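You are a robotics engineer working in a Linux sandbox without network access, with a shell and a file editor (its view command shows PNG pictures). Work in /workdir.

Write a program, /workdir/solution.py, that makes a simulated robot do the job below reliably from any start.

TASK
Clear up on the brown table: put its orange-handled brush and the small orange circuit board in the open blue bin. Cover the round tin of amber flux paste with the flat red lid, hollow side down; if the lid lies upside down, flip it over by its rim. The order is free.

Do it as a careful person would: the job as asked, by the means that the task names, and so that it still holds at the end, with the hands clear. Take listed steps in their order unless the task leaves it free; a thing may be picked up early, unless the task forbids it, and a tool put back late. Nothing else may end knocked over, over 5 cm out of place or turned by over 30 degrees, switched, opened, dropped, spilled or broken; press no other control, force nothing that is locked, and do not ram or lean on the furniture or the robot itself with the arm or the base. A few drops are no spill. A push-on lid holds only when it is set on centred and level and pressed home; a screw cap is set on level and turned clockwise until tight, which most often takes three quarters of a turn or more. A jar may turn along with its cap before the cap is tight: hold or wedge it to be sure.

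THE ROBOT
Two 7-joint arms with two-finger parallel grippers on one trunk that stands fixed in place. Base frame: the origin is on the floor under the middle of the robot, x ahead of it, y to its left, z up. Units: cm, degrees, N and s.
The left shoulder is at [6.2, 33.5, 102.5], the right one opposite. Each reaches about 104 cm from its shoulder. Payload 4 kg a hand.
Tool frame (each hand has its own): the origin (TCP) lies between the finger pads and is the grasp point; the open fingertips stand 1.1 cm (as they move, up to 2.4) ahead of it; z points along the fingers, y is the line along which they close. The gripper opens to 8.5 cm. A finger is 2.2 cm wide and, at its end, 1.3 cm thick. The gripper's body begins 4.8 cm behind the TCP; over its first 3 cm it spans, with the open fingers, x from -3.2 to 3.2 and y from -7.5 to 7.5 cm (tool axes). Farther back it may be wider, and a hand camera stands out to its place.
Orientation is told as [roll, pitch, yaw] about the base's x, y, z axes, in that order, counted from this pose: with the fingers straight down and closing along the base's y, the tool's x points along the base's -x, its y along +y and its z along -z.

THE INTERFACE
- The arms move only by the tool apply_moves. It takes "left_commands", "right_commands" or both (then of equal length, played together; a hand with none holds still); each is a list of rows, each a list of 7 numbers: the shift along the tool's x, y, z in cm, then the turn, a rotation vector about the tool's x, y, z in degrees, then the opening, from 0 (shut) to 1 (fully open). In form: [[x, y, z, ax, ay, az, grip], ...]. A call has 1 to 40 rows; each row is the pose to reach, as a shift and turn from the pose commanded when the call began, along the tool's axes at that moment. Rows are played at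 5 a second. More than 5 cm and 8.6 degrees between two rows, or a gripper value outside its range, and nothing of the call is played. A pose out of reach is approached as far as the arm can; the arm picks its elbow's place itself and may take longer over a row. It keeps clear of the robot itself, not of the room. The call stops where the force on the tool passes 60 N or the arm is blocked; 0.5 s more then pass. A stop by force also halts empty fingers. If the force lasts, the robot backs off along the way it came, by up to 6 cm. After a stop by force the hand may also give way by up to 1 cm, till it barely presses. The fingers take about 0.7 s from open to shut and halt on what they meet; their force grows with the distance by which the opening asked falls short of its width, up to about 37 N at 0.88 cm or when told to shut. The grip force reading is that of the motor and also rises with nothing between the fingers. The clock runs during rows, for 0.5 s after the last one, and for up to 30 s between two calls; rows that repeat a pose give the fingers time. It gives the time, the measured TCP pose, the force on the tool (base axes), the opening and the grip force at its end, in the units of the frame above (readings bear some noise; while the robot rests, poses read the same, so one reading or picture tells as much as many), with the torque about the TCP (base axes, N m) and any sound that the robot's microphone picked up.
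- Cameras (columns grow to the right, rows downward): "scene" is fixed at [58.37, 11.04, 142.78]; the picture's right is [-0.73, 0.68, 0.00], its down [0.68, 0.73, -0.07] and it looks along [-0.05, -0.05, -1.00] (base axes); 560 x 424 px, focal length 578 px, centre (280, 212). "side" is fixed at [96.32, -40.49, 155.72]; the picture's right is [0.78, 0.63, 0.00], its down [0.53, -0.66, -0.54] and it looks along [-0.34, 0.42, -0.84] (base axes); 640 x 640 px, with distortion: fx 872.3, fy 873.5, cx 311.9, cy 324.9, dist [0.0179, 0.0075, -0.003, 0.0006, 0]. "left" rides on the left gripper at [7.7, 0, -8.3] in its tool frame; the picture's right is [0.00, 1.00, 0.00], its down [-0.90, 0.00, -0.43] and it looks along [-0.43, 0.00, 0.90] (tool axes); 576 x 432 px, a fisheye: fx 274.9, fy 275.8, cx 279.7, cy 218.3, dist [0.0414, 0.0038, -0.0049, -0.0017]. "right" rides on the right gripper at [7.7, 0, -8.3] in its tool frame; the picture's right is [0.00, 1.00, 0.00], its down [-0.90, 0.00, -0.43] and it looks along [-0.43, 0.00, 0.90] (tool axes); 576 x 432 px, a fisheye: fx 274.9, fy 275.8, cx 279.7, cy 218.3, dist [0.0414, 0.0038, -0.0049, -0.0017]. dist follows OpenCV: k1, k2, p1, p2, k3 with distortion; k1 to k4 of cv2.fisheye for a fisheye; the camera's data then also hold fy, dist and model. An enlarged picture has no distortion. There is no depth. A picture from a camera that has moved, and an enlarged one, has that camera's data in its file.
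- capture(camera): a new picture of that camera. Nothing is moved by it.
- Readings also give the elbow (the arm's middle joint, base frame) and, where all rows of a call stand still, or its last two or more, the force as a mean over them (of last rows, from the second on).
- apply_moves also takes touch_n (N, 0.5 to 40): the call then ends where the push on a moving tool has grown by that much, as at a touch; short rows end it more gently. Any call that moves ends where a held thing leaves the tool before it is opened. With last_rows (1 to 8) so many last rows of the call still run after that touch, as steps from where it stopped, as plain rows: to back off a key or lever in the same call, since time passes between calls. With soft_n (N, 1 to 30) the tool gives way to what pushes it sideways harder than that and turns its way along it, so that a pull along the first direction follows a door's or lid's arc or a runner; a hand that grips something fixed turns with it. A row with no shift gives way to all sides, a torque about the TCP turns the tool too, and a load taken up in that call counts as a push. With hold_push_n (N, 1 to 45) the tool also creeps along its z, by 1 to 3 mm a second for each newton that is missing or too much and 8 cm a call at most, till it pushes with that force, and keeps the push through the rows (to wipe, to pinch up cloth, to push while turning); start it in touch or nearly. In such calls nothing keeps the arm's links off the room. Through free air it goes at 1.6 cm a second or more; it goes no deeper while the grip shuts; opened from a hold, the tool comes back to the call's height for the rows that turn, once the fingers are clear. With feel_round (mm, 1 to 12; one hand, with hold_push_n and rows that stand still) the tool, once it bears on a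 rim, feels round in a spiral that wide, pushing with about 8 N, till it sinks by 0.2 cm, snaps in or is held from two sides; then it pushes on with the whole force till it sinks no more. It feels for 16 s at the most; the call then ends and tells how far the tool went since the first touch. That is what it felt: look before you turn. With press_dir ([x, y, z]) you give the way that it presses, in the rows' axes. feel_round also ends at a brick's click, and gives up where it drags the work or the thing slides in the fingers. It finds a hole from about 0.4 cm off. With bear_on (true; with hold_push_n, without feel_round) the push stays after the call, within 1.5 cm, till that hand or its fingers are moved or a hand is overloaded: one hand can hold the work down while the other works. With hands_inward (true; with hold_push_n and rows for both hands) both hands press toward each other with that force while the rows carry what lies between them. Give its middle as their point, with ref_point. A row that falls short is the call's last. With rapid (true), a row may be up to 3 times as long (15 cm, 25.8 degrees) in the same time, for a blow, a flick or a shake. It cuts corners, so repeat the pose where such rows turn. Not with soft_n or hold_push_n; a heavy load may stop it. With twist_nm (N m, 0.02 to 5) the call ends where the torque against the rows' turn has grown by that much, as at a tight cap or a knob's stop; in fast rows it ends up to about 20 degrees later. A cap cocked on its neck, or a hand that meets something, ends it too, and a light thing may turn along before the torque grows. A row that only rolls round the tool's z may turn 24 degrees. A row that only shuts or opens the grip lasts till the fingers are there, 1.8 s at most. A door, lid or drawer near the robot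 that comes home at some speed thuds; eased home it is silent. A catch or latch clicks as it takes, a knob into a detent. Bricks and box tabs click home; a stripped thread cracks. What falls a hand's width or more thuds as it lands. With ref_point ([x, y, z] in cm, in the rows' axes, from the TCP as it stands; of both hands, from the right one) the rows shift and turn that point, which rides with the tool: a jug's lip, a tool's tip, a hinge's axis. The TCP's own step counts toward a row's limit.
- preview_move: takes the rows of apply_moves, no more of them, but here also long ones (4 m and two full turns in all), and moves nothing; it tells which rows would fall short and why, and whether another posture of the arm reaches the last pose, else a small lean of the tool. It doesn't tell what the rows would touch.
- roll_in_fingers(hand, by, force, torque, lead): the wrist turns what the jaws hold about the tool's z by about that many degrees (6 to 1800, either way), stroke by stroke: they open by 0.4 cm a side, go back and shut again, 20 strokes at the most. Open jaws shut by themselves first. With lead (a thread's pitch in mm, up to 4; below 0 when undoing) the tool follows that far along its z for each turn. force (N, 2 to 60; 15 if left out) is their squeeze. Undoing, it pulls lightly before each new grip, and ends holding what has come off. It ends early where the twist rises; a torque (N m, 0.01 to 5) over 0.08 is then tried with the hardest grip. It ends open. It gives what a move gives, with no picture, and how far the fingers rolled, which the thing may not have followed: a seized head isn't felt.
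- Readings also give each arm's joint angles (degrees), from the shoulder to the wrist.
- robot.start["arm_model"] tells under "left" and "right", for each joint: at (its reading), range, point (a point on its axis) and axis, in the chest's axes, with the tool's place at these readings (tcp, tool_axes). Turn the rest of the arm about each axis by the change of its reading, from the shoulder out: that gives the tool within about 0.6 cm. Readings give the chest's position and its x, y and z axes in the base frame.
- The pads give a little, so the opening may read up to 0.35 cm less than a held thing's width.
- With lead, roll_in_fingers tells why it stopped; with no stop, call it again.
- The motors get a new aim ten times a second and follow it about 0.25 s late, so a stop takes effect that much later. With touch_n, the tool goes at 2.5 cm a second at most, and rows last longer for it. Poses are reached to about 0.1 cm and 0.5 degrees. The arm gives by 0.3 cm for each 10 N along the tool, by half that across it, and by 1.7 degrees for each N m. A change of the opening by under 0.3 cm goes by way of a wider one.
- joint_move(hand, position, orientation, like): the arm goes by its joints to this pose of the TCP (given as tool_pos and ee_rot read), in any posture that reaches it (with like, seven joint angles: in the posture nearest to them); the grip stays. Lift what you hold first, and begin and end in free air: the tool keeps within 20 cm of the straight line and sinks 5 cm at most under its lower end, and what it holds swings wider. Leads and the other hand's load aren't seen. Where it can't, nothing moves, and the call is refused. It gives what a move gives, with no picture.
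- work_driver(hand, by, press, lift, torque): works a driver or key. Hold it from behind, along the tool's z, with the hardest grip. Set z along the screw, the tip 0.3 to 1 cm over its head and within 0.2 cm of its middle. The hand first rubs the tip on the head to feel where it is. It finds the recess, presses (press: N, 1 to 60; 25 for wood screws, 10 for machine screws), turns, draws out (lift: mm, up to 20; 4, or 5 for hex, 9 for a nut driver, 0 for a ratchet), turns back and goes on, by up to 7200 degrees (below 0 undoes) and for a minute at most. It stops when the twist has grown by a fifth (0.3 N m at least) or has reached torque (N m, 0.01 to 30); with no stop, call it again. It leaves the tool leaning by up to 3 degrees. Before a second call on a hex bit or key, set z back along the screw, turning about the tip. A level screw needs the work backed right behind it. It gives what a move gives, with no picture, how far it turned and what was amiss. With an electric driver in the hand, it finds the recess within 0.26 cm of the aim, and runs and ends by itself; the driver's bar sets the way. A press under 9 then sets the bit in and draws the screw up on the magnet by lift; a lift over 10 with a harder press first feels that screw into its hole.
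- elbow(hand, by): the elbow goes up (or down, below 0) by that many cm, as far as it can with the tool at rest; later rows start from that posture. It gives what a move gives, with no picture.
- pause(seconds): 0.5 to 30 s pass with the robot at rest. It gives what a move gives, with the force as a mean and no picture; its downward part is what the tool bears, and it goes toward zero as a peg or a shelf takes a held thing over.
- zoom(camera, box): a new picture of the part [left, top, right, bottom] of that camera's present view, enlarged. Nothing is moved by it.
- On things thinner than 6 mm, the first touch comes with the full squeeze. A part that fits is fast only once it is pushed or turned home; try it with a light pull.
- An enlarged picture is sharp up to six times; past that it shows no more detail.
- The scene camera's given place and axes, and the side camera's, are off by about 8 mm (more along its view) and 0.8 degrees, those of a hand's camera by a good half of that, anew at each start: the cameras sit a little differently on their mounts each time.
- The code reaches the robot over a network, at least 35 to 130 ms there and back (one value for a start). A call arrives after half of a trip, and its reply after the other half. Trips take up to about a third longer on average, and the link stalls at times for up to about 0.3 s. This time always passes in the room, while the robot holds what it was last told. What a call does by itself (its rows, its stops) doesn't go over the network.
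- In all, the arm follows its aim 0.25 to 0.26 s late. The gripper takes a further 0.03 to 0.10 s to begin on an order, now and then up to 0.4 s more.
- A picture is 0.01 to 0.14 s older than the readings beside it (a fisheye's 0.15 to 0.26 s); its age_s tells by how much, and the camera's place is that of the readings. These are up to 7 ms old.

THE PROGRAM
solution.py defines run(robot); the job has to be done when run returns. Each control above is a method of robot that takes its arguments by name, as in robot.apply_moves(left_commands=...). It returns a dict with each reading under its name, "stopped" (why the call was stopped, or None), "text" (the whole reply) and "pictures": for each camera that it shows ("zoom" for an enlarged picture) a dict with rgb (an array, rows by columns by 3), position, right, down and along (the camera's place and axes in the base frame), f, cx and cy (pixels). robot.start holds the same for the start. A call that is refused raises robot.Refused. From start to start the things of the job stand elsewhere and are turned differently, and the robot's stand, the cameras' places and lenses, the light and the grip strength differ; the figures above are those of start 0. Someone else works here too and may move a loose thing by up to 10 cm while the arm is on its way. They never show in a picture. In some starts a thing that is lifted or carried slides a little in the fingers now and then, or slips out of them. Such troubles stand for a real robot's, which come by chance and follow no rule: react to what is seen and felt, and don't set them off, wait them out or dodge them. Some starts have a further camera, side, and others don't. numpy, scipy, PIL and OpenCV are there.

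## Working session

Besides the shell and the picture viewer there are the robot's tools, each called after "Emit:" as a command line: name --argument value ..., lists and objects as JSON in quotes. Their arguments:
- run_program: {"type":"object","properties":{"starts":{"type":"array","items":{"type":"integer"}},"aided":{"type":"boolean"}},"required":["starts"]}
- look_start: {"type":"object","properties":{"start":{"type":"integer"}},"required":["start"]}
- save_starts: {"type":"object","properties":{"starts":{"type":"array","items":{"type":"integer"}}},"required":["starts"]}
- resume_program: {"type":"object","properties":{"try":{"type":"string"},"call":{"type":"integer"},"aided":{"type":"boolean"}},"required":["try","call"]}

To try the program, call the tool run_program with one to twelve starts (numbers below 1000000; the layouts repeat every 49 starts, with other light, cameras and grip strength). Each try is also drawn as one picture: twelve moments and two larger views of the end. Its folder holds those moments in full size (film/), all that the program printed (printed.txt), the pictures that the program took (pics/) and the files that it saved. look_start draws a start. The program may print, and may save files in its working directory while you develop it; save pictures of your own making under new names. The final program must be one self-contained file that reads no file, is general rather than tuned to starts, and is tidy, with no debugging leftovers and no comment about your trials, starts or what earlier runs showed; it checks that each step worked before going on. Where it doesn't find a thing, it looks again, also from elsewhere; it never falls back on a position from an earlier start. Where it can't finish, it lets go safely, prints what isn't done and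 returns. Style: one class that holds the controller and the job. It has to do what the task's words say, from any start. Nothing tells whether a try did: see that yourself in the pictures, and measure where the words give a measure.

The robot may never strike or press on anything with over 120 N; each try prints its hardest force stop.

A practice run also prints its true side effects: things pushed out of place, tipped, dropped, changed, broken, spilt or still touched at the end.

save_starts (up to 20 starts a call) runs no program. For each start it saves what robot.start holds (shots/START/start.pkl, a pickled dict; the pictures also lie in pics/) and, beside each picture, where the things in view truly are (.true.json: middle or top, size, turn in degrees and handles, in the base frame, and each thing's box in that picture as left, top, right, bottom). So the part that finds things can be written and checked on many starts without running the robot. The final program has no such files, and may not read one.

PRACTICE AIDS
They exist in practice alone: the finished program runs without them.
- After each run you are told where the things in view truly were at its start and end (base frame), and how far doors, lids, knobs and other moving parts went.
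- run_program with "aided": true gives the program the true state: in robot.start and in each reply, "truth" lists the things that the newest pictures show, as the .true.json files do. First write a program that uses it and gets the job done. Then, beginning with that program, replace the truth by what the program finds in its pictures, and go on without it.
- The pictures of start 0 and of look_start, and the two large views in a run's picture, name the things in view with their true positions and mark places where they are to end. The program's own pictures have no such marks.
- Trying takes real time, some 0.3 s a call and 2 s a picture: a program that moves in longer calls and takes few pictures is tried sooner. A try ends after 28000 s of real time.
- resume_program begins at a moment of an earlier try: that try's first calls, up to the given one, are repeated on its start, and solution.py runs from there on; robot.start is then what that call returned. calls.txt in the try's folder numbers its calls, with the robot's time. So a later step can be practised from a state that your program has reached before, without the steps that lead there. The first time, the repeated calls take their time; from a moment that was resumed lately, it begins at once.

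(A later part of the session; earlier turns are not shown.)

```bash
cd /workdir && cat src/e_plan.py src/m_motion.py
```

```text
# ---------------------------------------------------------------- grasps and clearances

def body_balls(name):
    """Balls along the edge of a thing, in its own frame."""
    if name == "lid":
        rim = np.vstack([rounded_outline(7.7, 4.1, 2.1, 0)[::2], combined(np.arange(-4.2, 5, 1.4), (-4.1, 4.1), (0,))])
        return np.vstack([np.pad(rim, ((0, 0), (0, 1)), constant_values=0.85),
                          balls(0.3, (-8.5, 8.5), np.linspace(-2.3, 2.3, 7), (TAB_END + 0.3, -0.5))])
    x, y, z = HALF_SIZE[name]
    return balls(z, np.linspace(z - x, x - z, 9), (z - y, 0, y - z), (z,))


def placed(frame, parts):
    """Balls given in the frame (or in each of a stack of frames), in the base frame."""
    middles = carry(frame, parts[:, :3])
    return np.concatenate([middles, np.broadcast_to(parts[:, 3:], (*middles.shape[:-1], 1))], -1)


def lowest(parts):
    return (parts[..., 2] - parts[..., 3]).min(-1)


def gap_to_boxes(parts, boxes):
    gap = np.full(parts.shape[:-2], 99.0)
    for place, half in boxes:
        outside = np.abs(within(place, parts[..., :3])) - half
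        distance = np.linalg.norm(np.maximum(outside, 0), axis=-1) + np.minimum(outside.max(-1), 0)
        gap = np.minimum(gap, (distance - parts[..., 3]).min(-1))
    return gap


def gap_to_balls(parts, others):
    distance = np.linalg.norm(parts[..., :, None, :3] - others[:, :3], axis=-1)
    return (distance - parts[..., :, None, 3] - others[:, 3]).min((-1, -2), initial=99)


def shortfall(value, wanted, least):
    """A cost: 0 where the value is as large as wanted, 1 at the least that will do, endless below."""
    return np.where(value < least, np.inf, np.maximum(0, wanted - value) / (wanted - least))


def rim_grasp(edge, normal, top, pitch, lean, flip):
    """A pinch on the lid's rim at the edge point: on the ring from its top side, else on the skirt in its hollow.

    The tool stands at pitch to the lid's plane and leans along the rim. The inner fingertip lands on the panel
    ("open") and slides out to the rim while the fingers close ("shut").
    """
    face, sin, cos = 1 if top else -1, np.sin(np.radians(pitch)), np.cos(np.radians(pitch))
    along = turn(normal, lean) @ (-face * sin * Z - cos * normal)
    axes = axes_from(along, normal * flip)
    at_tab = abs(normal[0]) > 0.9
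    thickness = (RING_WIDTH + (LID_HALF[2] - TOP_PANEL) * cos / sin if top else 0.28) + 0.2 * at_tab
    width, opening = (thickness / sin, 2.9) if top else (thickness, 2.0)
    level = (TOP_PANEL if top else HOLLOW_PANEL) + face * (1.1 * abs(np.sin(np.radians(lean))) + 1.15 * max(0, -cos))

    def tool(inset, gap):
        return pose(edge - inset * normal + level * Z + axes[:, 1] * flip * gap / 2 - along * tip_reach(gap), axes)

    if top:
        cost = abs(pitch - 76) / 9 + 1.5 * at_tab + 0.2 * abs(edge[0]) * (not at_tab)
    else:
        cost = abs(pitch - 90) / 6 + abs(lean) / 14 * (1 - 0.5 * at_tab) + 2 * abs(normal[0] * normal[1])
    return {"open": tool(thickness + (0.6 if top else 0.85), opening), "shut": tool(thickness, width),
            "opening": opening, "width": width, "top": top, "cost": cost}


def flat_grasp(x, width, opening, lean, flip, cost):
    """A grasp across a flat thing, x along it, with the fingertips just off the table and leaning along it."""
    axes = turn(Y, lean) @ turn(Z, 90 - 90 * flip) @ FINGERS_DOWN
    tips = x * X + 1.1 * abs(np.sin(np.radians(lean))) * Z
    return {"open": pose(tips - axes[:, 2] * tip_reach(opening), axes), "opening": opening, "width": width,
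            "shut": pose(tips - axes[:, 2] * tip_reach(width), axes), "top": True, "cost": cost + abs(lean) / 14}


def all_grasps():
    sides = [(np.array([x, side * 4.9, 0]), side * Y) for side in (1, -1) for x in (-4.2, -2.1, 0, 2.1, 4.2)]
    ends = [(side * 8.7 * X, side * X) for side in (1, -1)]
    corners = [(np.array([5.55 * a, 1.95 * b, 0]) + 2.95 * normal, normal)
               for a, b in combined((1, -1), (1, -1)) for normal in [unit([0.55 * a, b, 0])]]
    leans, flips = (0, -9, 9, -18, 18, -27, 27, -35, 35), (1, -1)
    return {
        "lid": [rim_grasp(*rim, True, pitch, 0, flip) for rim in sides + ends for pitch in (86, 76, 69, 62)
                for flip in flips]
        + [rim_grasp(*rim, False, pitch, lean, flip) for rim in sides + ends + corners for pitch in (90, 80, 97, 104)
           for lean in (0, -13, 13, -26, 26) for flip in flips],
        "board": [flat_grasp(x, 6.3, 8.0, lean, flip, 0.5 * abs(x)) for x in (0, -1.5, 1.5, -3, 3) for lean in leans
                  for flip in flips],
        "brush": [flat_grasp(x, 1.4, 3.2, lean, flip, 0.4 * abs(x + 1)) for x in (-1, -2.5, -4.5) for lean in leans
                  for flip in flips]}


# ---------------------------------------------------------------- the controller and the job

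class TableJob:
    """Drives the robot through the job. A step that goes wrong raises RuntimeError and is planned anew."""

    def __init__(self, robot):
        self.robot = robot
        self.reading = robot.start
        self.arm = {hand: read_arm(robot.start, hand) for hand in HANDS}
        self.aim = {hand: self.tool(hand) for hand in HANDS}
        self.opening = {hand: FULL_OPENING for hand in HANDS}
        self.mount = {hand: np.eye(4) for hand in HANDS}
        self.grasps = all_grasps()
        self.chance = np.random.default_rng(0)
        self.table = WORKPLACE
        self.calibrated = False
        self.bin = self.lid = None
        self.things = {}                    # flat things on the table, by name
        self.clutter = np.zeros((0, 4))     # balls on the small things that are to stay as they are
        self.stowed = {}                    # what was put in the bin, with its pose in the bin's frame
        self.covered_tin = None             # where the tin was when the lid went over it
        self.load = None                    # what a hand holds: name, hand, grasp, and "place" in the tool frame
        self.views = []
        self.troubles = 0

    # ------------------------------------------------------------ readings and moves

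    def tool(self, hand):
        return pose_from_reading(self.reading[hand + "_tool_pos"], self.reading[hand + "_ee_rot"])

    def width(self, hand):
        return self.reading[hand + "_grip_width"]

    def joints(self, hand):
        return np.array(self.reading[hand + "_joint angles"], float)

    def holds(self, hand):
        return self.load is not None and self.load["hand"] == hand

    def body(self, hand):
        """Balls on the hand and on what it holds, in the tool frame."""
        parts = hand_balls(self.width(hand))
        return np.vstack([parts, placed(self.load["place"], body_balls(self.load["name"]))]) if self.holds(hand) else parts

    def rows(self, hand, tools, openings):
        relative = np.linalg.inv(self.aim[hand]) @ np.array(tools)
        twists = Rotation.from_matrix(relative[:, :3, :3]).as_rotvec(degrees=True)
        return np.column_stack([relative[:, :3, 3], twists, np.clip(np.array(openings) / FULL_OPENING, 0, 1)]).tolist()

    def play(self, hand, tools, openings=None, **options):
        """Play tool poses as rows. True if the hand arrived, False if it was stopped or fell short."""
        openings = [self.opening[hand]] * len(tools) if openings is None else list(openings)
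        size = 20 if max(angle_between(self.aim[hand], tool) for tool in tools) > 100 else 40
        for i in range(0, len(tools), size):
            rows = self.rows(hand, tools[i:i + size], openings[i:i + size])
            self.reading = self.robot.apply_moves(**{hand + "_commands": rows}, **options)
            goal, now = tools[i:i + size][-1], self.tool(hand)
            self.opening[hand] = openings[i:i + size][-1]
            arrived = not self.reading["stopped"] and distance_between(goal, now) < 0.7 and angle_between(goal, now) < 2.5
            self.aim[hand] = goal if arrived else now
            if not arrived:
                return False
        return True

    def move(self, hand, *waypoints, step=3.0, **options):
        """Go through the waypoints on straight lines, more slowly with a load."""
        pace = 0.6 if self.holds(hand) else 1
        tools = [self.aim[hand]]
        for waypoint in waypoints:
            tools += between(tools[-1], waypoint, min(step, 3.5 * pace), 7.5 * pace)
        return self.play(hand, tools[1:], **options)

    def must_move(self, hand, *waypoints, **options):
        if not self.move(hand, *waypoints, **options):
            raise RuntimeError(f"the {hand} hand did not arrive ({self.reading['stopped']})")

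    def feel_toward(self, hand, goal):
        """Creep toward the goal. True if something was touched on the way."""
        return not self.move(hand, goal, step=0.1, touch_n=2)

    def set_opening(self, hand, opening):
        self.play(hand, [self.aim[hand]] * 2, [opening] * 2)

    def can_follow(self, hand, waypoints):
        """Whether the arm gets through the waypoints on straight lines from the posture that it has now."""
        tools = [self.aim[hand]]
        for waypoint in waypoints:
            tools += between(tools[-1], waypoint, 40, 60)
        rows = self.rows(hand, tools[1:], [self.opening[hand]] * (len(tools) - 1))
        try:
            reply = self.robot.preview_move(**{hand + "_commands": rows})
        except self.robot.Refused:
            return False
        return "fall short" not in reply["text"]

    def raised(self, hand, tool, extra=0.0):
        """The pose, lifted if need be so that the hand and its load pass over all that stands on the table."""
        top = self.table[2] + BIN_HEIGHT
        if self.lid is not None:
            top = max(top, carry(self.lid, LID_SHAPE)[:, 2].max())
        return shifted(tool, Z * max(0, top + 2.5 + extra - lowest(placed(tool, self.body(hand)))))

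    def straight_way(self, hand, start, goal):
        """Waypoints up from the start, across and down to the goal, or None if the other hand is in the way."""
        ends = np.array([self.raised(hand, start), self.raised(hand, goal)])
        across = between(*ends, 4, 10)
        ends = shifted(ends, Z * max(self.raised(hand, tool)[2, 3] - tool[2, 3] for tool in across))
        other = placed(self.tool(OTHER[hand]), self.body(OTHER[hand]))
        passing = placed(np.array(between(*ends, 4, 10)), self.body(hand))
        return [*ends, goal] if gap_to_balls(passing, other).min() > 2 else None

    def travel(self, hand, goal, then=()):
        """Go to the goal in a posture from which the further waypoints can be followed. False if there is none."""
        way = self.straight_way(hand, self.aim[hand], goal)
        if way and self.can_follow(hand, [*way, *then]):
            self.must_move(hand, *way)
            return True
        height = self.table[2] + (36 if self.holds(hand) else 30)
        start, end = (shifted(tool, Z * max(0, height - tool[2, 3])) for tool in (self.aim[hand], goal))
        chain = [end]
        for waypoint in (goal, *then):
            chain += between(chain[-1], waypoint, 25, 50)
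        for posture in postures(self.arm[hand], chain, self.joints(hand)):
            if self.aim[hand][2, 3] < height - 1:
                self.move(hand, start)
            try:
                self.reading = self.robot.joint_move(hand=hand, position=end[:3, 3].tolist(),
                                                     orientation=reading_angles(end), like=posture.tolist())
            except self.robot.Refused:
                continue
            self.aim[hand] = self.tool(hand)
            if self.reading["stopped"] or distance_between(end, self.aim[hand]) > 1.5:
                raise RuntimeError(f"the {hand} arm was stopped on its way ({self.reading['stopped']})")
            if self.can_follow(hand, [goal, *then]):
                self.must_move(hand, goal)
                return True
        return False

    def park(self, hand):
        """Take the hand to its own side, high up, from where its camera sees the table."""
        for eye in ((-17, 29, 46), (-15, 24, 44), (-20, 20, 44)):
            goal = looking_pose(WORKPLACE, WORKPLACE + np.multiply(eye, [1, SIDE[hand], 1]), 10 * SIDE[hand])
            if distance_between(goal, self.tool(hand)) < 1 or self.travel(hand, goal):
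                return
        raise RuntimeError(f"the {hand} hand cannot get out of the way")

    # ------------------------------------------------------------ looking

    def pictures(self, *wishes):
        """For each (hand, target, radius) an enlarged picture of what lies within the radius about the target."""
        self.reading = self.robot.pause(seconds=0.5)
        views = []
        for hand, target, radius in wishes:
            lens = self.robot.start["pictures"][hand]
            x, y, z = within(self.tool(hand) @ pose(CAMERA_PLACE, CAMERA_AXES), np.asarray(target, float))
            off_axis = np.arctan2(np.hypot(x, y), z)
            middle = [lens["cx"], lens["cy"]] + lens["f"] * off_axis * unit([x + 1e-9, y])
            half = np.clip(lens["f"] * np.arctan(radius / np.linalg.norm([x, y, z])), 30, 205)
            middle = np.clip(middle, half, np.array(lens["rgb"].shape[1::-1]) - half)
            box = np.concatenate([middle - half, middle + half]).astype(int).tolist()
            shot = self.robot.zoom(camera=hand, box=box)["pictures"]["zoom"]
            axes = Rotation.from_matrix(np.column_stack([shot["right"], shot["down"], shot["along"]])).as_matrix()
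            nominal = pose(shot["position"], axes)
            views.append(with_masks({
                "rgb": np.asarray(shot["rgb"]), "f": shot["f"], "centre": np.array([shot["cx"], shot["cy"]]),
                "hand": hand, "nominal": nominal, "camera": nominal @ self.mount[hand],
                "hands": {h: (self.tool(h), self.width(h)) for h in HANDS}}))
        return views

    def calibrate_cameras(self):
        """Look at the workplace from several sides with both hands, to learn how their cameras sit and find the table."""
        views = []
        for eye, yaw, target in (((-14, 21, 48), 10, (0, 0, 0)), ((-16, 16, 30), 0, (-6, 2, 0)),
                                 ((3, 17, 47), 85, (0, 2, 0))):
            places = {hand: WORKPLACE + np.multiply([target, eye], [1, SIDE[hand], 1]) for hand in HANDS}
            arrived = [hand for hand in HANDS if self.travel(hand, looking_pose(*places[hand], yaw * SIDE[hand]))]
            views += self.pictures(*[(hand, places[hand][0], 32) for hand in arrived])
        self.mount, features = calibrate(views)
        views = [with_masks(dict(view, camera=view["nominal"] @ self.mount[view["hand"]])) for view in views]
        table = find_table(views, features)
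        if table is None:
            raise RuntimeError("the table is not found")
        self.table, self.calibrated = table, True
        return views

    def look_from(self, hand, target, eye):
        """A picture of the target from about that place (none if the hand cannot get there)."""
        tools = np.array([looking_pose(target, eye + back * unit(self.arm[hand]["shoulder"] - eye), yaw)
                          for back in (0, 4, 8, 13) for yaw in range(-180, 180, 30)])
        other = placed(self.tool(OTHER[hand]), self.body(OTHER[hand]))
        costs = (np.repeat([0, 1, 2, 3.5], 12) + [angle_between(tool, self.aim[hand]) / 70 for tool in tools]
                 + 2 * shortfall(reach_room(self.arm[hand], tools), 5, 1)
                 + shortfall(gap_to_balls(placed(tools, self.body(hand)), other), 14, 8))
        for i in np.argsort(costs)[:4]:
            if np.isfinite(costs[i]) and self.travel(hand, tools[i]):
                return self.pictures((hand, target, 30))
        return []

    def note_things(self, views, whole):
        """Update the flat things on the table. Unless the views show the whole table, what they hide is kept."""
        found = {}
        for name in ("tin", "board", "brush"):
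            if self.load is None or name != self.load["name"]:
                place, score = find_flat(name, views, self.table, self.bin, found)
                if score > 0.54:
                    found[name] = place
                elif name in self.things and not whole:
                    patch = carry(self.things[name], map_points(FACE_HEIGHT[name] * Z, 1.2, 0.3))
                    if orange_evidence(views, [open_view(view, self.bin) for view in views], patch).mean() > -0.8:
                        found[name] = self.things[name]
        self.things = found

    def survey(self):
        """Find everything anew, with empty hands. After trouble the table is looked at from other places too."""
        if self.calibrated:
            for hand in sorted(HANDS, key=lambda hand: self.aim[hand][2, 3]):
                self.park(hand)
            views = self.pictures(*[(hand, self.table, 32) for hand in HANDS])
            views += self.look_over_bin()
        else:
            views = self.calibrate_cameras()
        for eye in ((-8, 14, 42), (6, -12, 42), (-16, -4, 34), None):
            self.bin = find_bin(views, self.table)
            self.lid = None if self.bin is None else find_lid(views, self.table, self.bin)
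            if self.lid is not None:
                self.note_things(views, whole=True)
                missing = {"tin", "board", "brush"} - {*self.things, *self.stowed}
                if not missing or eye is None or self.lid[2, 3] < self.table[2] + 4 or self.troubles == 0:
                    break
            if eye is None:
                raise RuntimeError("the bin or the lid is not found")
            hand = "left" if eye[1] > 0 else "right"
            self.park(OTHER[hand])
            views = views[-4:] + self.look_from(hand, self.table, self.table + eye + self.chance.normal(0, 2, 3))
        self.views = views
        self.stowed = {name: place for name, place in self.stowed.items() if name not in self.things}
        self.note_clutter(views)

    def look_over_bin(self):
        target = self.table if self.bin is None else self.bin[:3, 3]
        return self.look_from("left", (target + self.table) / 2, target + 44 * Z)

    def note_clutter(self, views):
        points = find_clutter(views, self.table, self.bin, self.things)
        self.clutter = np.pad(points, ((0, 0), (0, 1)), constant_values=0.1)

    def glance(self, hand, target):
        """Look from where the hands are, for anything may have been moved: at the target and at the whole table."""
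        views = self.pictures((hand, target, 22), (OTHER[hand], self.table, 32))
        if self.load and self.load["name"] != "lid":
            held = carry(self.tool(hand) @ self.load["place"], body_balls(self.load["name"])[:, :3] * 1.35)
            views = [dict(view, clear=view["clear"] & ~grown(silhouette(view, held), 8)) for view in views]
        planes = bin_planes(views, carry(self.bin, combined((-7, 0, 7), (-10, 0, 10), (1, 6, 11))))
        seeds = [shifted(self.bin, offset) for offset in combined((0, -5, 5), (0, -5, 5), (0,))]
        if planes[:, 4].sum() > 30:
            poses, misfits = fit_outline(planes, BIN_SHAPE, seeds, upright=True)
            stayed = outline_misfit(planes, BIN_SHAPE, self.bin[None])[0]
            if misfits[0] < stayed - 0.15 and distance_between(poses[0], self.bin) > 0.6:
                self.bin = poses[0]
        self.note_things(views, whole=False)
        return views

    def measure_lid(self, views, guess):
        """The lid's pose by these views, if it is near the guess."""
        planes = lid_planes(views, carry(guess, body_balls("lid")[:, :3]), self.bin)
        if planes[:, 4].sum() > 20:
            lid, misfit = refit_lid(planes, guess)
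            if misfit < 0.6 and distance_between(lid, guess) < 5 and angle_between(lid, guess) < 45:
                return lid
        raise RuntimeError("the lid is not where it was expected")
```

```bash
cd /workdir && cat src/n_job.py
```

```text
    # ------------------------------------------------------------ planning

    def obstacles(self, without=None):
        """Boxes (pose, half size) round what stands on the table."""
        boxes = [(self.bin @ pose(middle), half) for middle, half in BIN_BOXES]
        boxes += [(place @ pose(HALF_SIZE[name][2] * Z), np.array(HALF_SIZE[name]))
                  for name, place in self.things.items() if name not in (without, "tin")]
        if "tin" in self.things and without != "tin":
            boxes += [(self.things["tin"] @ flat_pose(0, 0, 0.8, yaw), np.array([3, 1.25, 0.8])) for yaw in (0, 45, 90, 135)]
        if self.lid is not None and without != "lid":
            boxes.append((self.lid @ pose(-0.5 * Z), LID_HALF + [0.2, 0, 0.5]))
        return boxes

    def clutter_cost(self, parts):
        """A cost for each set of balls that comes near the small things on the table."""
        if not len(self.clutter):
            return np.zeros(parts.shape[:-2])
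        low = parts[..., 2] - parts[..., 3] < self.table[2] + 1.2
        gaps = np.full(low.shape, 9.0)
        gaps[low] = cKDTree(self.clutter[:, :3]).query(parts[low][:, :3])[0] - parts[low][:, 3]
        return np.clip(1 - gaps.min(-1) / 0.8, 0, 1)

    def hand_costs(self, hand, tools, opening, boxes):
        """What it costs to have the hand at each of the poses; endless where it can't reach or doesn't fit."""
        room = np.minimum(reach_room(self.arm[hand], tools), reach_room(self.arm[hand], shifted(tools, 17 * Z)))
        costs = 3 * shortfall(room, 3.5, 0.2)
        tried = np.isfinite(costs)
        parts = placed(tools[tried], hand_balls(opening))
        height = parts[..., 2] - parts[..., 3] - self.table[2]
        over_room = np.maximum(8 - off_table(self.table, parts[..., :3]) - parts[..., 3], height - 20).min(-1)
        gap = np.minimum(gap_to_boxes(parts, boxes), np.where((height.min(-1) > -0.3) & (over_room > 0), 9, -9))
        costs[tried] += 6 * shortfall(gap, 1.3, -0.2) ** 2 + 6 * self.clutter_cost(parts)
        return costs

    def bin_places(self, name):
        """Poses on the bin's floor for a thing, and what each costs."""
        spots = combined(np.arange(-4, 4.1), np.arange(-6, 6.1, 1.5), range(0, 360, 15), (0, -10, 10))
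        places = np.array([pose((x, y, BIN_FLOOR + HALF_SIZE[name][0] * abs(np.sin(np.radians(tilt)))),
                                turn(Z, yaw) @ turn(Y, tilt)) for x, y, yaw, tilt in spots])
        parts = placed(places, body_balls(name))
        room = ((6.8, 9.9) - np.abs(parts[..., :2] + (0, 0.45)) - parts[..., 3:] + (0, 0.4)).min((1, 2))
        costs = 3 * shortfall(room, 1.8, 0.5) + np.abs(spots[:, 3]) / 5
        for other, place in self.stowed.items():
            costs += 1.0 * (gap_to_boxes(parts, [(place, np.array(HALF_SIZE[other]))]) < 0)
        return self.bin @ places[np.isfinite(costs)], costs[np.isfinite(costs)]

    def tin_places(self):
        """Poses for the lid over the tin, and what each costs."""
        if "tin" not in self.things:
            return np.zeros((0, 4, 4)), np.zeros(0)
        spots = combined(range(0, 360, 6), (0, -0.8, 0.8), (0, -0.5, 0.5))
        places = np.array([self.things["tin"] @ flat_pose(0, 0, -TAB_END, yaw) @ pose((x, y, 0)) for yaw, x, y in spots])
        parts = placed(places, body_balls("lid"))
        boxes = self.obstacles("tin")[:None if self.lid is None else -1]
        feet = carry(places, combined((-8.6, 8.6), (-1.2, 1.2), (0,)))
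        costs = (4 * np.hypot(spots[:, 1], spots[:, 2]) + 5 * shortfall(gap_to_boxes(parts, boxes), 1.5, 0.15) ** 2
                 + 3 * np.maximum(0, 1 - gap_to_boxes(parts, boxes[len(BIN_BOXES):]) / 4) + 4 * self.clutter_cost(parts)
                 + 4 * np.clip(off_table(self.table, feet).max(1) + 1, 0, 1.5))
        return places[np.isfinite(costs)], costs[np.isfinite(costs)]

    def table_places(self, name):
        """Free poses on the table, where either hand can take the thing up again, and what each costs."""
        spots = combined(np.arange(-14, 15, 4), np.arange(-14, 15, 4), range(0, 360, 30))
        height = -TAB_END * (name == "lid")
        places = np.array([shifted(flat_pose(x, y, height, yaw), self.table) for x, y, yaw in spots])
        parts = placed(places, body_balls(name))
        above = shifted(pose(axes=FINGERS_DOWN), self.table + 3 * Z) + 0 * places
        above[:, :2, 3] = places[:, :2, 3]
        room = np.minimum(*[reach_room(self.arm[hand], above) for hand in HANDS])
        costs = (8 * shortfall(gap_to_boxes(parts, self.obstacles(name)), 5, 0.8) + np.maximum(0, 4 - room) / 2
                 + 10 * self.clutter_cost(parts * [1, 1, 1, 2.5])
                 + 3 * shortfall(-off_table(self.table, parts[..., :3]).max(1), 4, 1.5))
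        return places[np.isfinite(costs)], costs[np.isfinite(costs)]

    def destinations(self, name, aside):
        """Where the thing may be put: poses, costs and which of them finish its part of the job."""
        final = self.tin_places() if name == "lid" else self.bin_places(name)
        spare = self.table_places(name)
        done = np.arange(len(final[1]) + len(spare[1])) < len(final[1])
        costs = np.concatenate([final[1] + (np.inf if aside else 0), spare[1] + 25])
        return np.concatenate([final[0], spare[0]]), costs, done

    def puts(self, hand, name, grasp, in_hand, destinations, came_from):
        """The few best ways to put down a thing that is held so: (cost, the thing's pose, whether it is final)."""
        places, costs, done = destinations
        tools = places @ np.linalg.inv(in_hand)
        turning = np.degrees(np.arccos(np.clip(((tools[:, :3, :3] * came_from[:3, :3]).sum((1, 2)) - 1) / 2, -1, 1)))
        costs = costs + turning / 70 + shortfall(reach_room(self.arm[hand], tools), 0.3, 0.2)
        opening = grasp["opening"] if name == "lid" else grasp["width"] + RELEASE_GAP
        boxes, found = self.obstacles(name), []
        order = np.argsort(costs)[:np.isfinite(costs).sum()]
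        for batch in np.split(order, range(120, len(order), 120)):
            if not len(batch) or (len(found) > 2 and costs[batch[0]] > found[0][0] - 1):
                break
            totals = costs[batch] + self.hand_costs(hand, tools[batch], opening, boxes)
            found += [(total, places[i], done[i]) for total, i in zip(totals, batch) if np.isfinite(total)]
            found.sort(key=lambda put: put[0])
        return found[:8]

    def picks(self, name, aside=False):
        """The best ways to take up a thing, for where it has to go: (cost, hand, grasp, put or None)."""
        place = self.lid if name == "lid" else self.things[name]
        grasps, boxes, destinations = self.grasps[name], self.obstacles(name), self.destinations(name, aside)
        tools = place @ np.array([grasp["open"] for grasp in grasps])
        openings = np.array([grasp["opening"] for grasp in grasps])
        options = []
        for hand in HANDS:
            costs = np.array([grasp["cost"] for grasp in grasps])
            costs += self.chance.random(len(grasps)) * min(self.troubles, 4)
            for opening in set(openings):
                same = openings == opening
                costs[same] += np.maximum(*[self.hand_costs(hand, backed(tools[same], back), opening, boxes)
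                                            for back in (0, APPROACH)])
            options += [(cost, hand, grasp) for cost, grasp in zip(costs, grasps) if np.isfinite(cost)]
        plans = []
        for cost, hand, grasp in sorted(options, key=lambda option: option[0]):
            if len(plans) > 5 and cost > plans[0][0] - 1:
                break
            if grasp["top"]:
                puts = self.puts(hand, name, grasp, np.linalg.inv(grasp["shut"]), destinations, place @ grasp["shut"])
                plans += [(cost + puts[0][0], hand, grasp, puts[0])] if puts else []
            else:
                plans.append((cost + (3 if hand == "left" else 7), hand, grasp, None))
            plans.sort(key=lambda plan: plan[0])
        return plans[:8]

    def handovers(self):
        """Ways to pass the lid, held on its hollow side, to the other hand: (cost, its pose in the air, grasp)."""
        giver, in_hand = self.load["hand"], self.load["place"]
        taker = OTHER[giver]
        places = np.array([
            pose(np.add(self.table, (x, y, z)), turn(Z, yaw) @ turn(X, SIDE[giver] * (90 - tilt)) @ turn(Z, spin))
            for x, y, z, yaw, tilt, spin in combined((-10, -4), (-3, 3), (21, 26), (-20, 0, 20), (-12, 0, 12),
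                                                     range(0, 360, 30))])
        giving = places @ np.linalg.inv(in_hand)
        boxes = self.obstacles()
        costs = ((places[:, 2, 3] - self.table[2]) / 5 + [angle_between(tool, self.aim[giver]) / 60 for tool in giving]
                 + self.hand_costs(giver, giving, 2, boxes) + self.hand_costs(giver, backed(giving, 8), 2, boxes)
                 + shortfall(lowest(placed(giving, self.body(giver))) - self.table[2] - BIN_HEIGHT, 2, 1))
        kept = np.argsort(costs)[:min(150, np.isfinite(costs).sum())]
        places, costs = places[kept], costs[kept]
        holding, destinations = placed(np.linalg.inv(in_hand), hand_balls(2)), self.destinations("lid", False)
        plans = []
        for grasp in self.grasps["lid"]:
            apart = distance_between(grasp["shut"], np.linalg.inv(in_hand))
            if grasp["top"] and len(kept) and apart < 11:
                gap = gap_to_balls(placed(grasp["open"], hand_balls(grasp["opening"])), holding)
                taking = places @ grasp["open"]
                totals = (costs + grasp["cost"] + 4 * shortfall(gap, 1.2, 0.3) + apart / 2
                          + self.hand_costs(taker, taking, grasp["opening"], boxes)
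                          + self.hand_costs(taker, backed(taking, LOOKING_DISTANCE), grasp["opening"], boxes)
                          + self.chance.random(len(kept)) * min(self.troubles, 3))
                best = totals.argmin()
                puts = np.isfinite(totals[best]) and self.puts(
                    taker, "lid", grasp, np.linalg.inv(grasp["shut"]), destinations, taking[best])
                plans += [(totals[best] + puts[0][0], places[best], grasp, puts[0])] if puts else []
        return sorted(plans, key=lambda plan: plan[0])[:6]

    # ------------------------------------------------------------ taking and putting

    def pinch(self, hand, place, grasp):
        """Feel forward till the fingertips land, and shut them on the thing. Gives its pose as it was felt."""
        landing = place @ grasp["open"]
        self.must_move(hand, backed(landing, APPROACH), backed(landing, 1.1), touch_n=5)
        touched = self.feel_toward(hand, backed(landing, -0.5))
        depth = within(landing, self.tool(hand)[:3, 3])[2]
        if depth < -0.6:
            raise RuntimeError("the fingers met something too early")
        place = shifted(place, landing[:3, 2] * (depth - 0.08 * touched))
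        first, last = place @ grasp["open"], place @ grasp["shut"]
        way = between(first, last, max(distance_between(first, last), 0.01) / 3.5, 90)
        self.play(hand, [first, *way], np.linspace(grasp["opening"], grasp["width"] + 0.1, len(way) + 1))
        self.set_opening(hand, 0)
        if not self.grips(hand, grasp):
            raise RuntimeError(f"the fingers shut on {self.width(hand):.2f} cm, not on {grasp['width']:.2f} cm")
        return place

    def grips(self, hand, grasp):
        return max(0.12, grasp["width"] - 0.75) < self.width(hand) < grasp["width"] + 0.75

    def check_load(self):
        if not self.grips(self.load["hand"], self.load["grasp"]):
            name, self.load = self.load["name"], None
            raise RuntimeError(f"the {name} has left the fingers")

    def lift_out(self, hand):
        """Lift the load clear of everything, first shifting it a little if the bin overhangs it."""
        start, boxes = self.aim[hand], self.obstacles(self.load["name"])

        def way(shift):
            first = shifted(start, self.bin[:3, :3] @ shift)
            return [first, self.raised(hand, first)]

        def rubbing(shift):
            first, last = way(shift)
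            parts = placed(np.array(between(start, first, 0.5, 90) + between(first, last, 1, 90)), self.body(hand))
            return np.maximum(0, 0.5 - gap_to_boxes(parts, boxes)).sum() + 0.3 * np.linalg.norm(shift[:2])

        first, last = way(min(combined((0, -1, 1), (0, -1, 1, -2.2, 2.2), (1.5,)), key=rubbing))
        self.must_move(hand, first, step=0.4)
        self.must_move(hand, last, step=1.2)

    def fetch(self, name, plans):
        """Take up a thing by one of the plans, after a last look at it from close by."""
        for _, hand, grasp, put in plans:
            place = self.lid if name == "lid" else self.things[name]
            landing = place @ grasp["open"]
            self.park(OTHER[hand])
            self.set_opening(hand, grasp["opening"])
            hover = self.raised(hand, backed(landing, APPROACH + 4))
            onward = [] if put is None else [hover, shifted(put[1] @ grasp["shut"], 17 * Z), put[1] @ grasp["shut"]]
            if self.travel(hand, hover, [landing, *onward]) or (onward and self.travel(hand, hover, [landing])):
                break
        else:
            raise RuntimeError(f"no hand gets to the {name}")
        views = self.glance(hand, place[:3, 3])
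        if name == "lid":
            seen = self.measure_lid(views, place)
            if distance_between(seen, place) < 0.8 and angle_between(seen, place) < 8:
                seen = self.measure_lid(views * 2 + self.views, seen)
            self.lid = seen
        elif name in self.things:
            seen = min(self.things[name], self.things[name] @ flat_pose(0, 0, 0, 180 * (name == "board")),
                       key=lambda turned: angle_between(turned, place))
        else:
            raise RuntimeError(f"the {name} is not where it was")
        landing = seen @ grasp["open"]
        if distance_between(seen, place) > 1.5 or angle_between(seen, place) > 12 or gap_to_boxes(
                placed(landing, hand_balls(grasp["opening"])), self.obstacles(name)) < -0.5:
            raise RuntimeError(f"the {name} or something beside it has been moved")
        self.must_move(hand, shifted(backed(landing, APPROACH), 3 * Z))
        seen = self.pinch(hand, seen, grasp)
        self.load = {"name": name, "hand": hand, "grasp": grasp, "place": np.linalg.inv(self.tool(hand)) @ seen}
        self.things.pop(name, None)
        if name == "lid":
            self.lid = self.covered_tin = None
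        self.lift_out(hand)
        self.check_load()

    def measure_load(self, views):
        """See how the lid sits in the fingers now."""
        tool = self.tool(self.load["hand"])
        self.load["place"] = np.linalg.inv(tool) @ self.measure_lid(views, tool @ self.load["place"])

    def hand_over(self):
        """Turn the lid over: stand it on edge between the hands and take its rim from the top side."""
        giver = self.load["hand"]
        taker = OTHER[giver]
        self.park(taker)
        for _, place, grasp, put in self.handovers():
            landing, final = place @ grasp["open"], put[1] @ grasp["shut"]
            giving = place @ np.linalg.inv(self.load["place"])
            self.set_opening(taker, grasp["opening"])
            if self.travel(giver, giving, [backed(giving, 8)]) and any(
                    self.travel(taker, backed(landing, LOOKING_DISTANCE), [landing, *onward])
                    for onward in ([shifted(final, 19 * Z), final], [])):
                break
        else:
            raise RuntimeError("the hands find no place to meet")
        self.check_load()
        self.measure_load(self.pictures(*[(hand, place[:3, 3], 13) for hand in HANDS]))
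        place = self.tool(giver) @ self.load["place"]
        holding = placed(self.tool(giver), hand_balls(self.width(giver)))
        try:
            if gap_to_balls(placed(place @ grasp["open"], hand_balls(grasp["opening"])), holding) < 0:
                raise RuntimeError("the lid has slid in the fingers")
            self.must_move(taker, backed(place @ grasp["open"], APPROACH))
            place = self.pinch(taker, place, grasp)
        except RuntimeError:
            self.set_opening(taker, grasp["opening"])
            self.move(taker, backed(self.aim[taker], LOOKING_DISTANCE))
            raise
        self.set_opening(giver, 2.2)
        self.load = {"name": "lid", "hand": taker, "grasp": grasp, "place": np.linalg.inv(self.tool(taker)) @ place}
        self.must_move(giver, backed(self.aim[giver], 3), step=0.7)
        self.must_move(giver, backed(self.aim[giver], 8))
        self.park(giver)

    def deliver(self, aside=False):
        """Put down what is held: where it belongs if that can be done from this grasp, else on a free spot."""
        name, hand, grasp = self.load["name"], self.load["hand"], self.load["grasp"]
        self.park(OTHER[hand])
        if name == "lid":
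            self.measure_load(self.glance(hand, (self.tool(hand) @ self.load["place"])[:3, 3]))
            if not grasp["top"]:
                return self.hand_over()
        for _ in range(4):
            planned = [self.bin, self.things.get("tin", self.bin), *self.things.values()]
            puts = self.puts(hand, name, grasp, self.load["place"], self.destinations(name, aside), self.aim[hand])
            for _, place, final in puts:
                tool = place @ np.linalg.inv(self.load["place"])
                if self.travel(hand, self.raised(hand, tool), [tool]):
                    break
            else:
                raise RuntimeError(f"there is no place to put the {name}")
            self.check_load()
            views = self.glance(hand, (self.tool(hand) @ self.load["place"])[:3, 3] if name == "lid" else place[:3, 3])
            if name == "lid":
                self.measure_load(views)
            now = [self.bin, self.things.get("tin", self.bin), *self.things.values()]
            steady = len(now) == len(planned) and all(distance_between(a, b) < 0.7 for a, b in zip(now, planned))
            if steady and angle_between(place @ np.linalg.inv(self.load["place"]), tool) < 6:
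                return self.set_down(place, final)
        raise RuntimeError("things keep changing their places")

    def set_down(self, place, final):
        name, hand, grasp = self.load["name"], self.load["hand"], self.load["grasp"]
        tool = place @ np.linalg.inv(self.load["place"])
        self.must_move(hand, self.raised(hand, tool))
        if self.move(hand, shifted(tool, 2.2 * Z), step=0.5, touch_n=4):
            self.feel_toward(hand, shifted(tool, -0.3 * Z))
        self.check_load()
        if self.tool(hand)[2, 3] > tool[2, 3] + (1.0 if name == "lid" else 3.0):
            raise RuntimeError(f"the {name} met something on its way down")
        start = self.aim[hand]
        if name == "lid":
            end, opening = start @ np.linalg.inv(grasp["shut"]) @ grasp["open"], grasp["opening"]
        else:
            end, opening = start, self.width(hand) + RELEASE_GAP
        way = between(start, shifted(end, 0.1 * Z), max(distance_between(start, end), 0.1) / 3.5, 90)
        self.play(hand, [start, *way], np.linspace(self.width(hand), opening, len(way) + 1))
        self.load = None
        if name == "lid":
            self.lid, self.covered_tin = place, self.things["tin"] if final else None
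        elif final:
            self.stowed[name] = np.linalg.inv(self.bin) @ place
        self.must_move(hand, shifted(self.aim[hand], 2.5 * Z), step=0.5)
        self.must_move(hand, self.raised(hand, self.aim[hand]))

    # ------------------------------------------------------------ the job

    def tin_is_covered(self):
        if self.covered_tin is None or "tin" in self.things:
            return False
        x, y, z = within(self.lid, self.covered_tin[:3, 3])
        return self.lid[2, 2] > np.cos(np.radians(7)) and abs(z - TAB_END) < 0.5 and np.hypot(x, y) < 1.5

    def undone(self):
        tasks = [f"the {name} is not in the bin" for name in ("board", "brush") if name not in self.stowed]
        return tasks + ([] if self.lid is not None and self.tin_is_covered() else ["the tin is not covered"])

    def next_fetch(self):
        """What to take up next: the things for the bin while the lid is in the way of neither, else the lid."""
        lid = placed(self.lid, body_balls("lid"))
        bin_is_free = np.any(np.abs(within(self.bin, lid[:, :3]))[:, :2] > (7.5, 11.7), axis=1).all()
        for name in ("board", "brush"):
            if bin_is_free and name in self.things and gap_to_boxes(
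                    lid, [(self.things[name], np.add(HALF_SIZE[name], (0, 0, 2)))]) > 0.1:
                plans = self.picks(name)
                if plans:
                    return name, plans, False
        aside = self.tin_is_covered()
        return "lid", self.picks("lid", aside), aside

    def recover(self):
        """After trouble: let go with a hand that holds nothing properly, and bring both hands up."""
        if self.load and not self.grips(self.load["hand"], self.load["grasp"]):
            self.load = None
        for hand in HANDS:
            self.aim[hand] = self.tool(hand)
            if not self.holds(hand) and self.opening[hand] == 0:
                self.set_opening(hand, min(self.width(hand) + 1.5, FULL_OPENING))
            up = self.raised(hand, self.aim[hand])
            if distance_between(up, self.aim[hand]) > 1:
                self.move(hand, backed(self.aim[hand], 1.5), backed(up, 1.5), step=1.2)

    def work(self):
        aside = False
        for _ in range(MOST_STEPS):
            try:
                if self.load:
                    self.deliver(aside)
                    continue
                self.survey()
                if not self.undone():
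                    break
                name, plans, aside = self.next_fetch()
                self.fetch(name, plans)
            except (RuntimeError, self.robot.Refused) as trouble:
                print("Trying again:", trouble)
                self.troubles += 1
                self.recover()
        for hand in HANDS:
            self.park(hand)
        print("Not done: " + "; ".join(self.undone()) if self.undone() else "The job is done.")


def run(robot):
    TableJob(robot).work()
```

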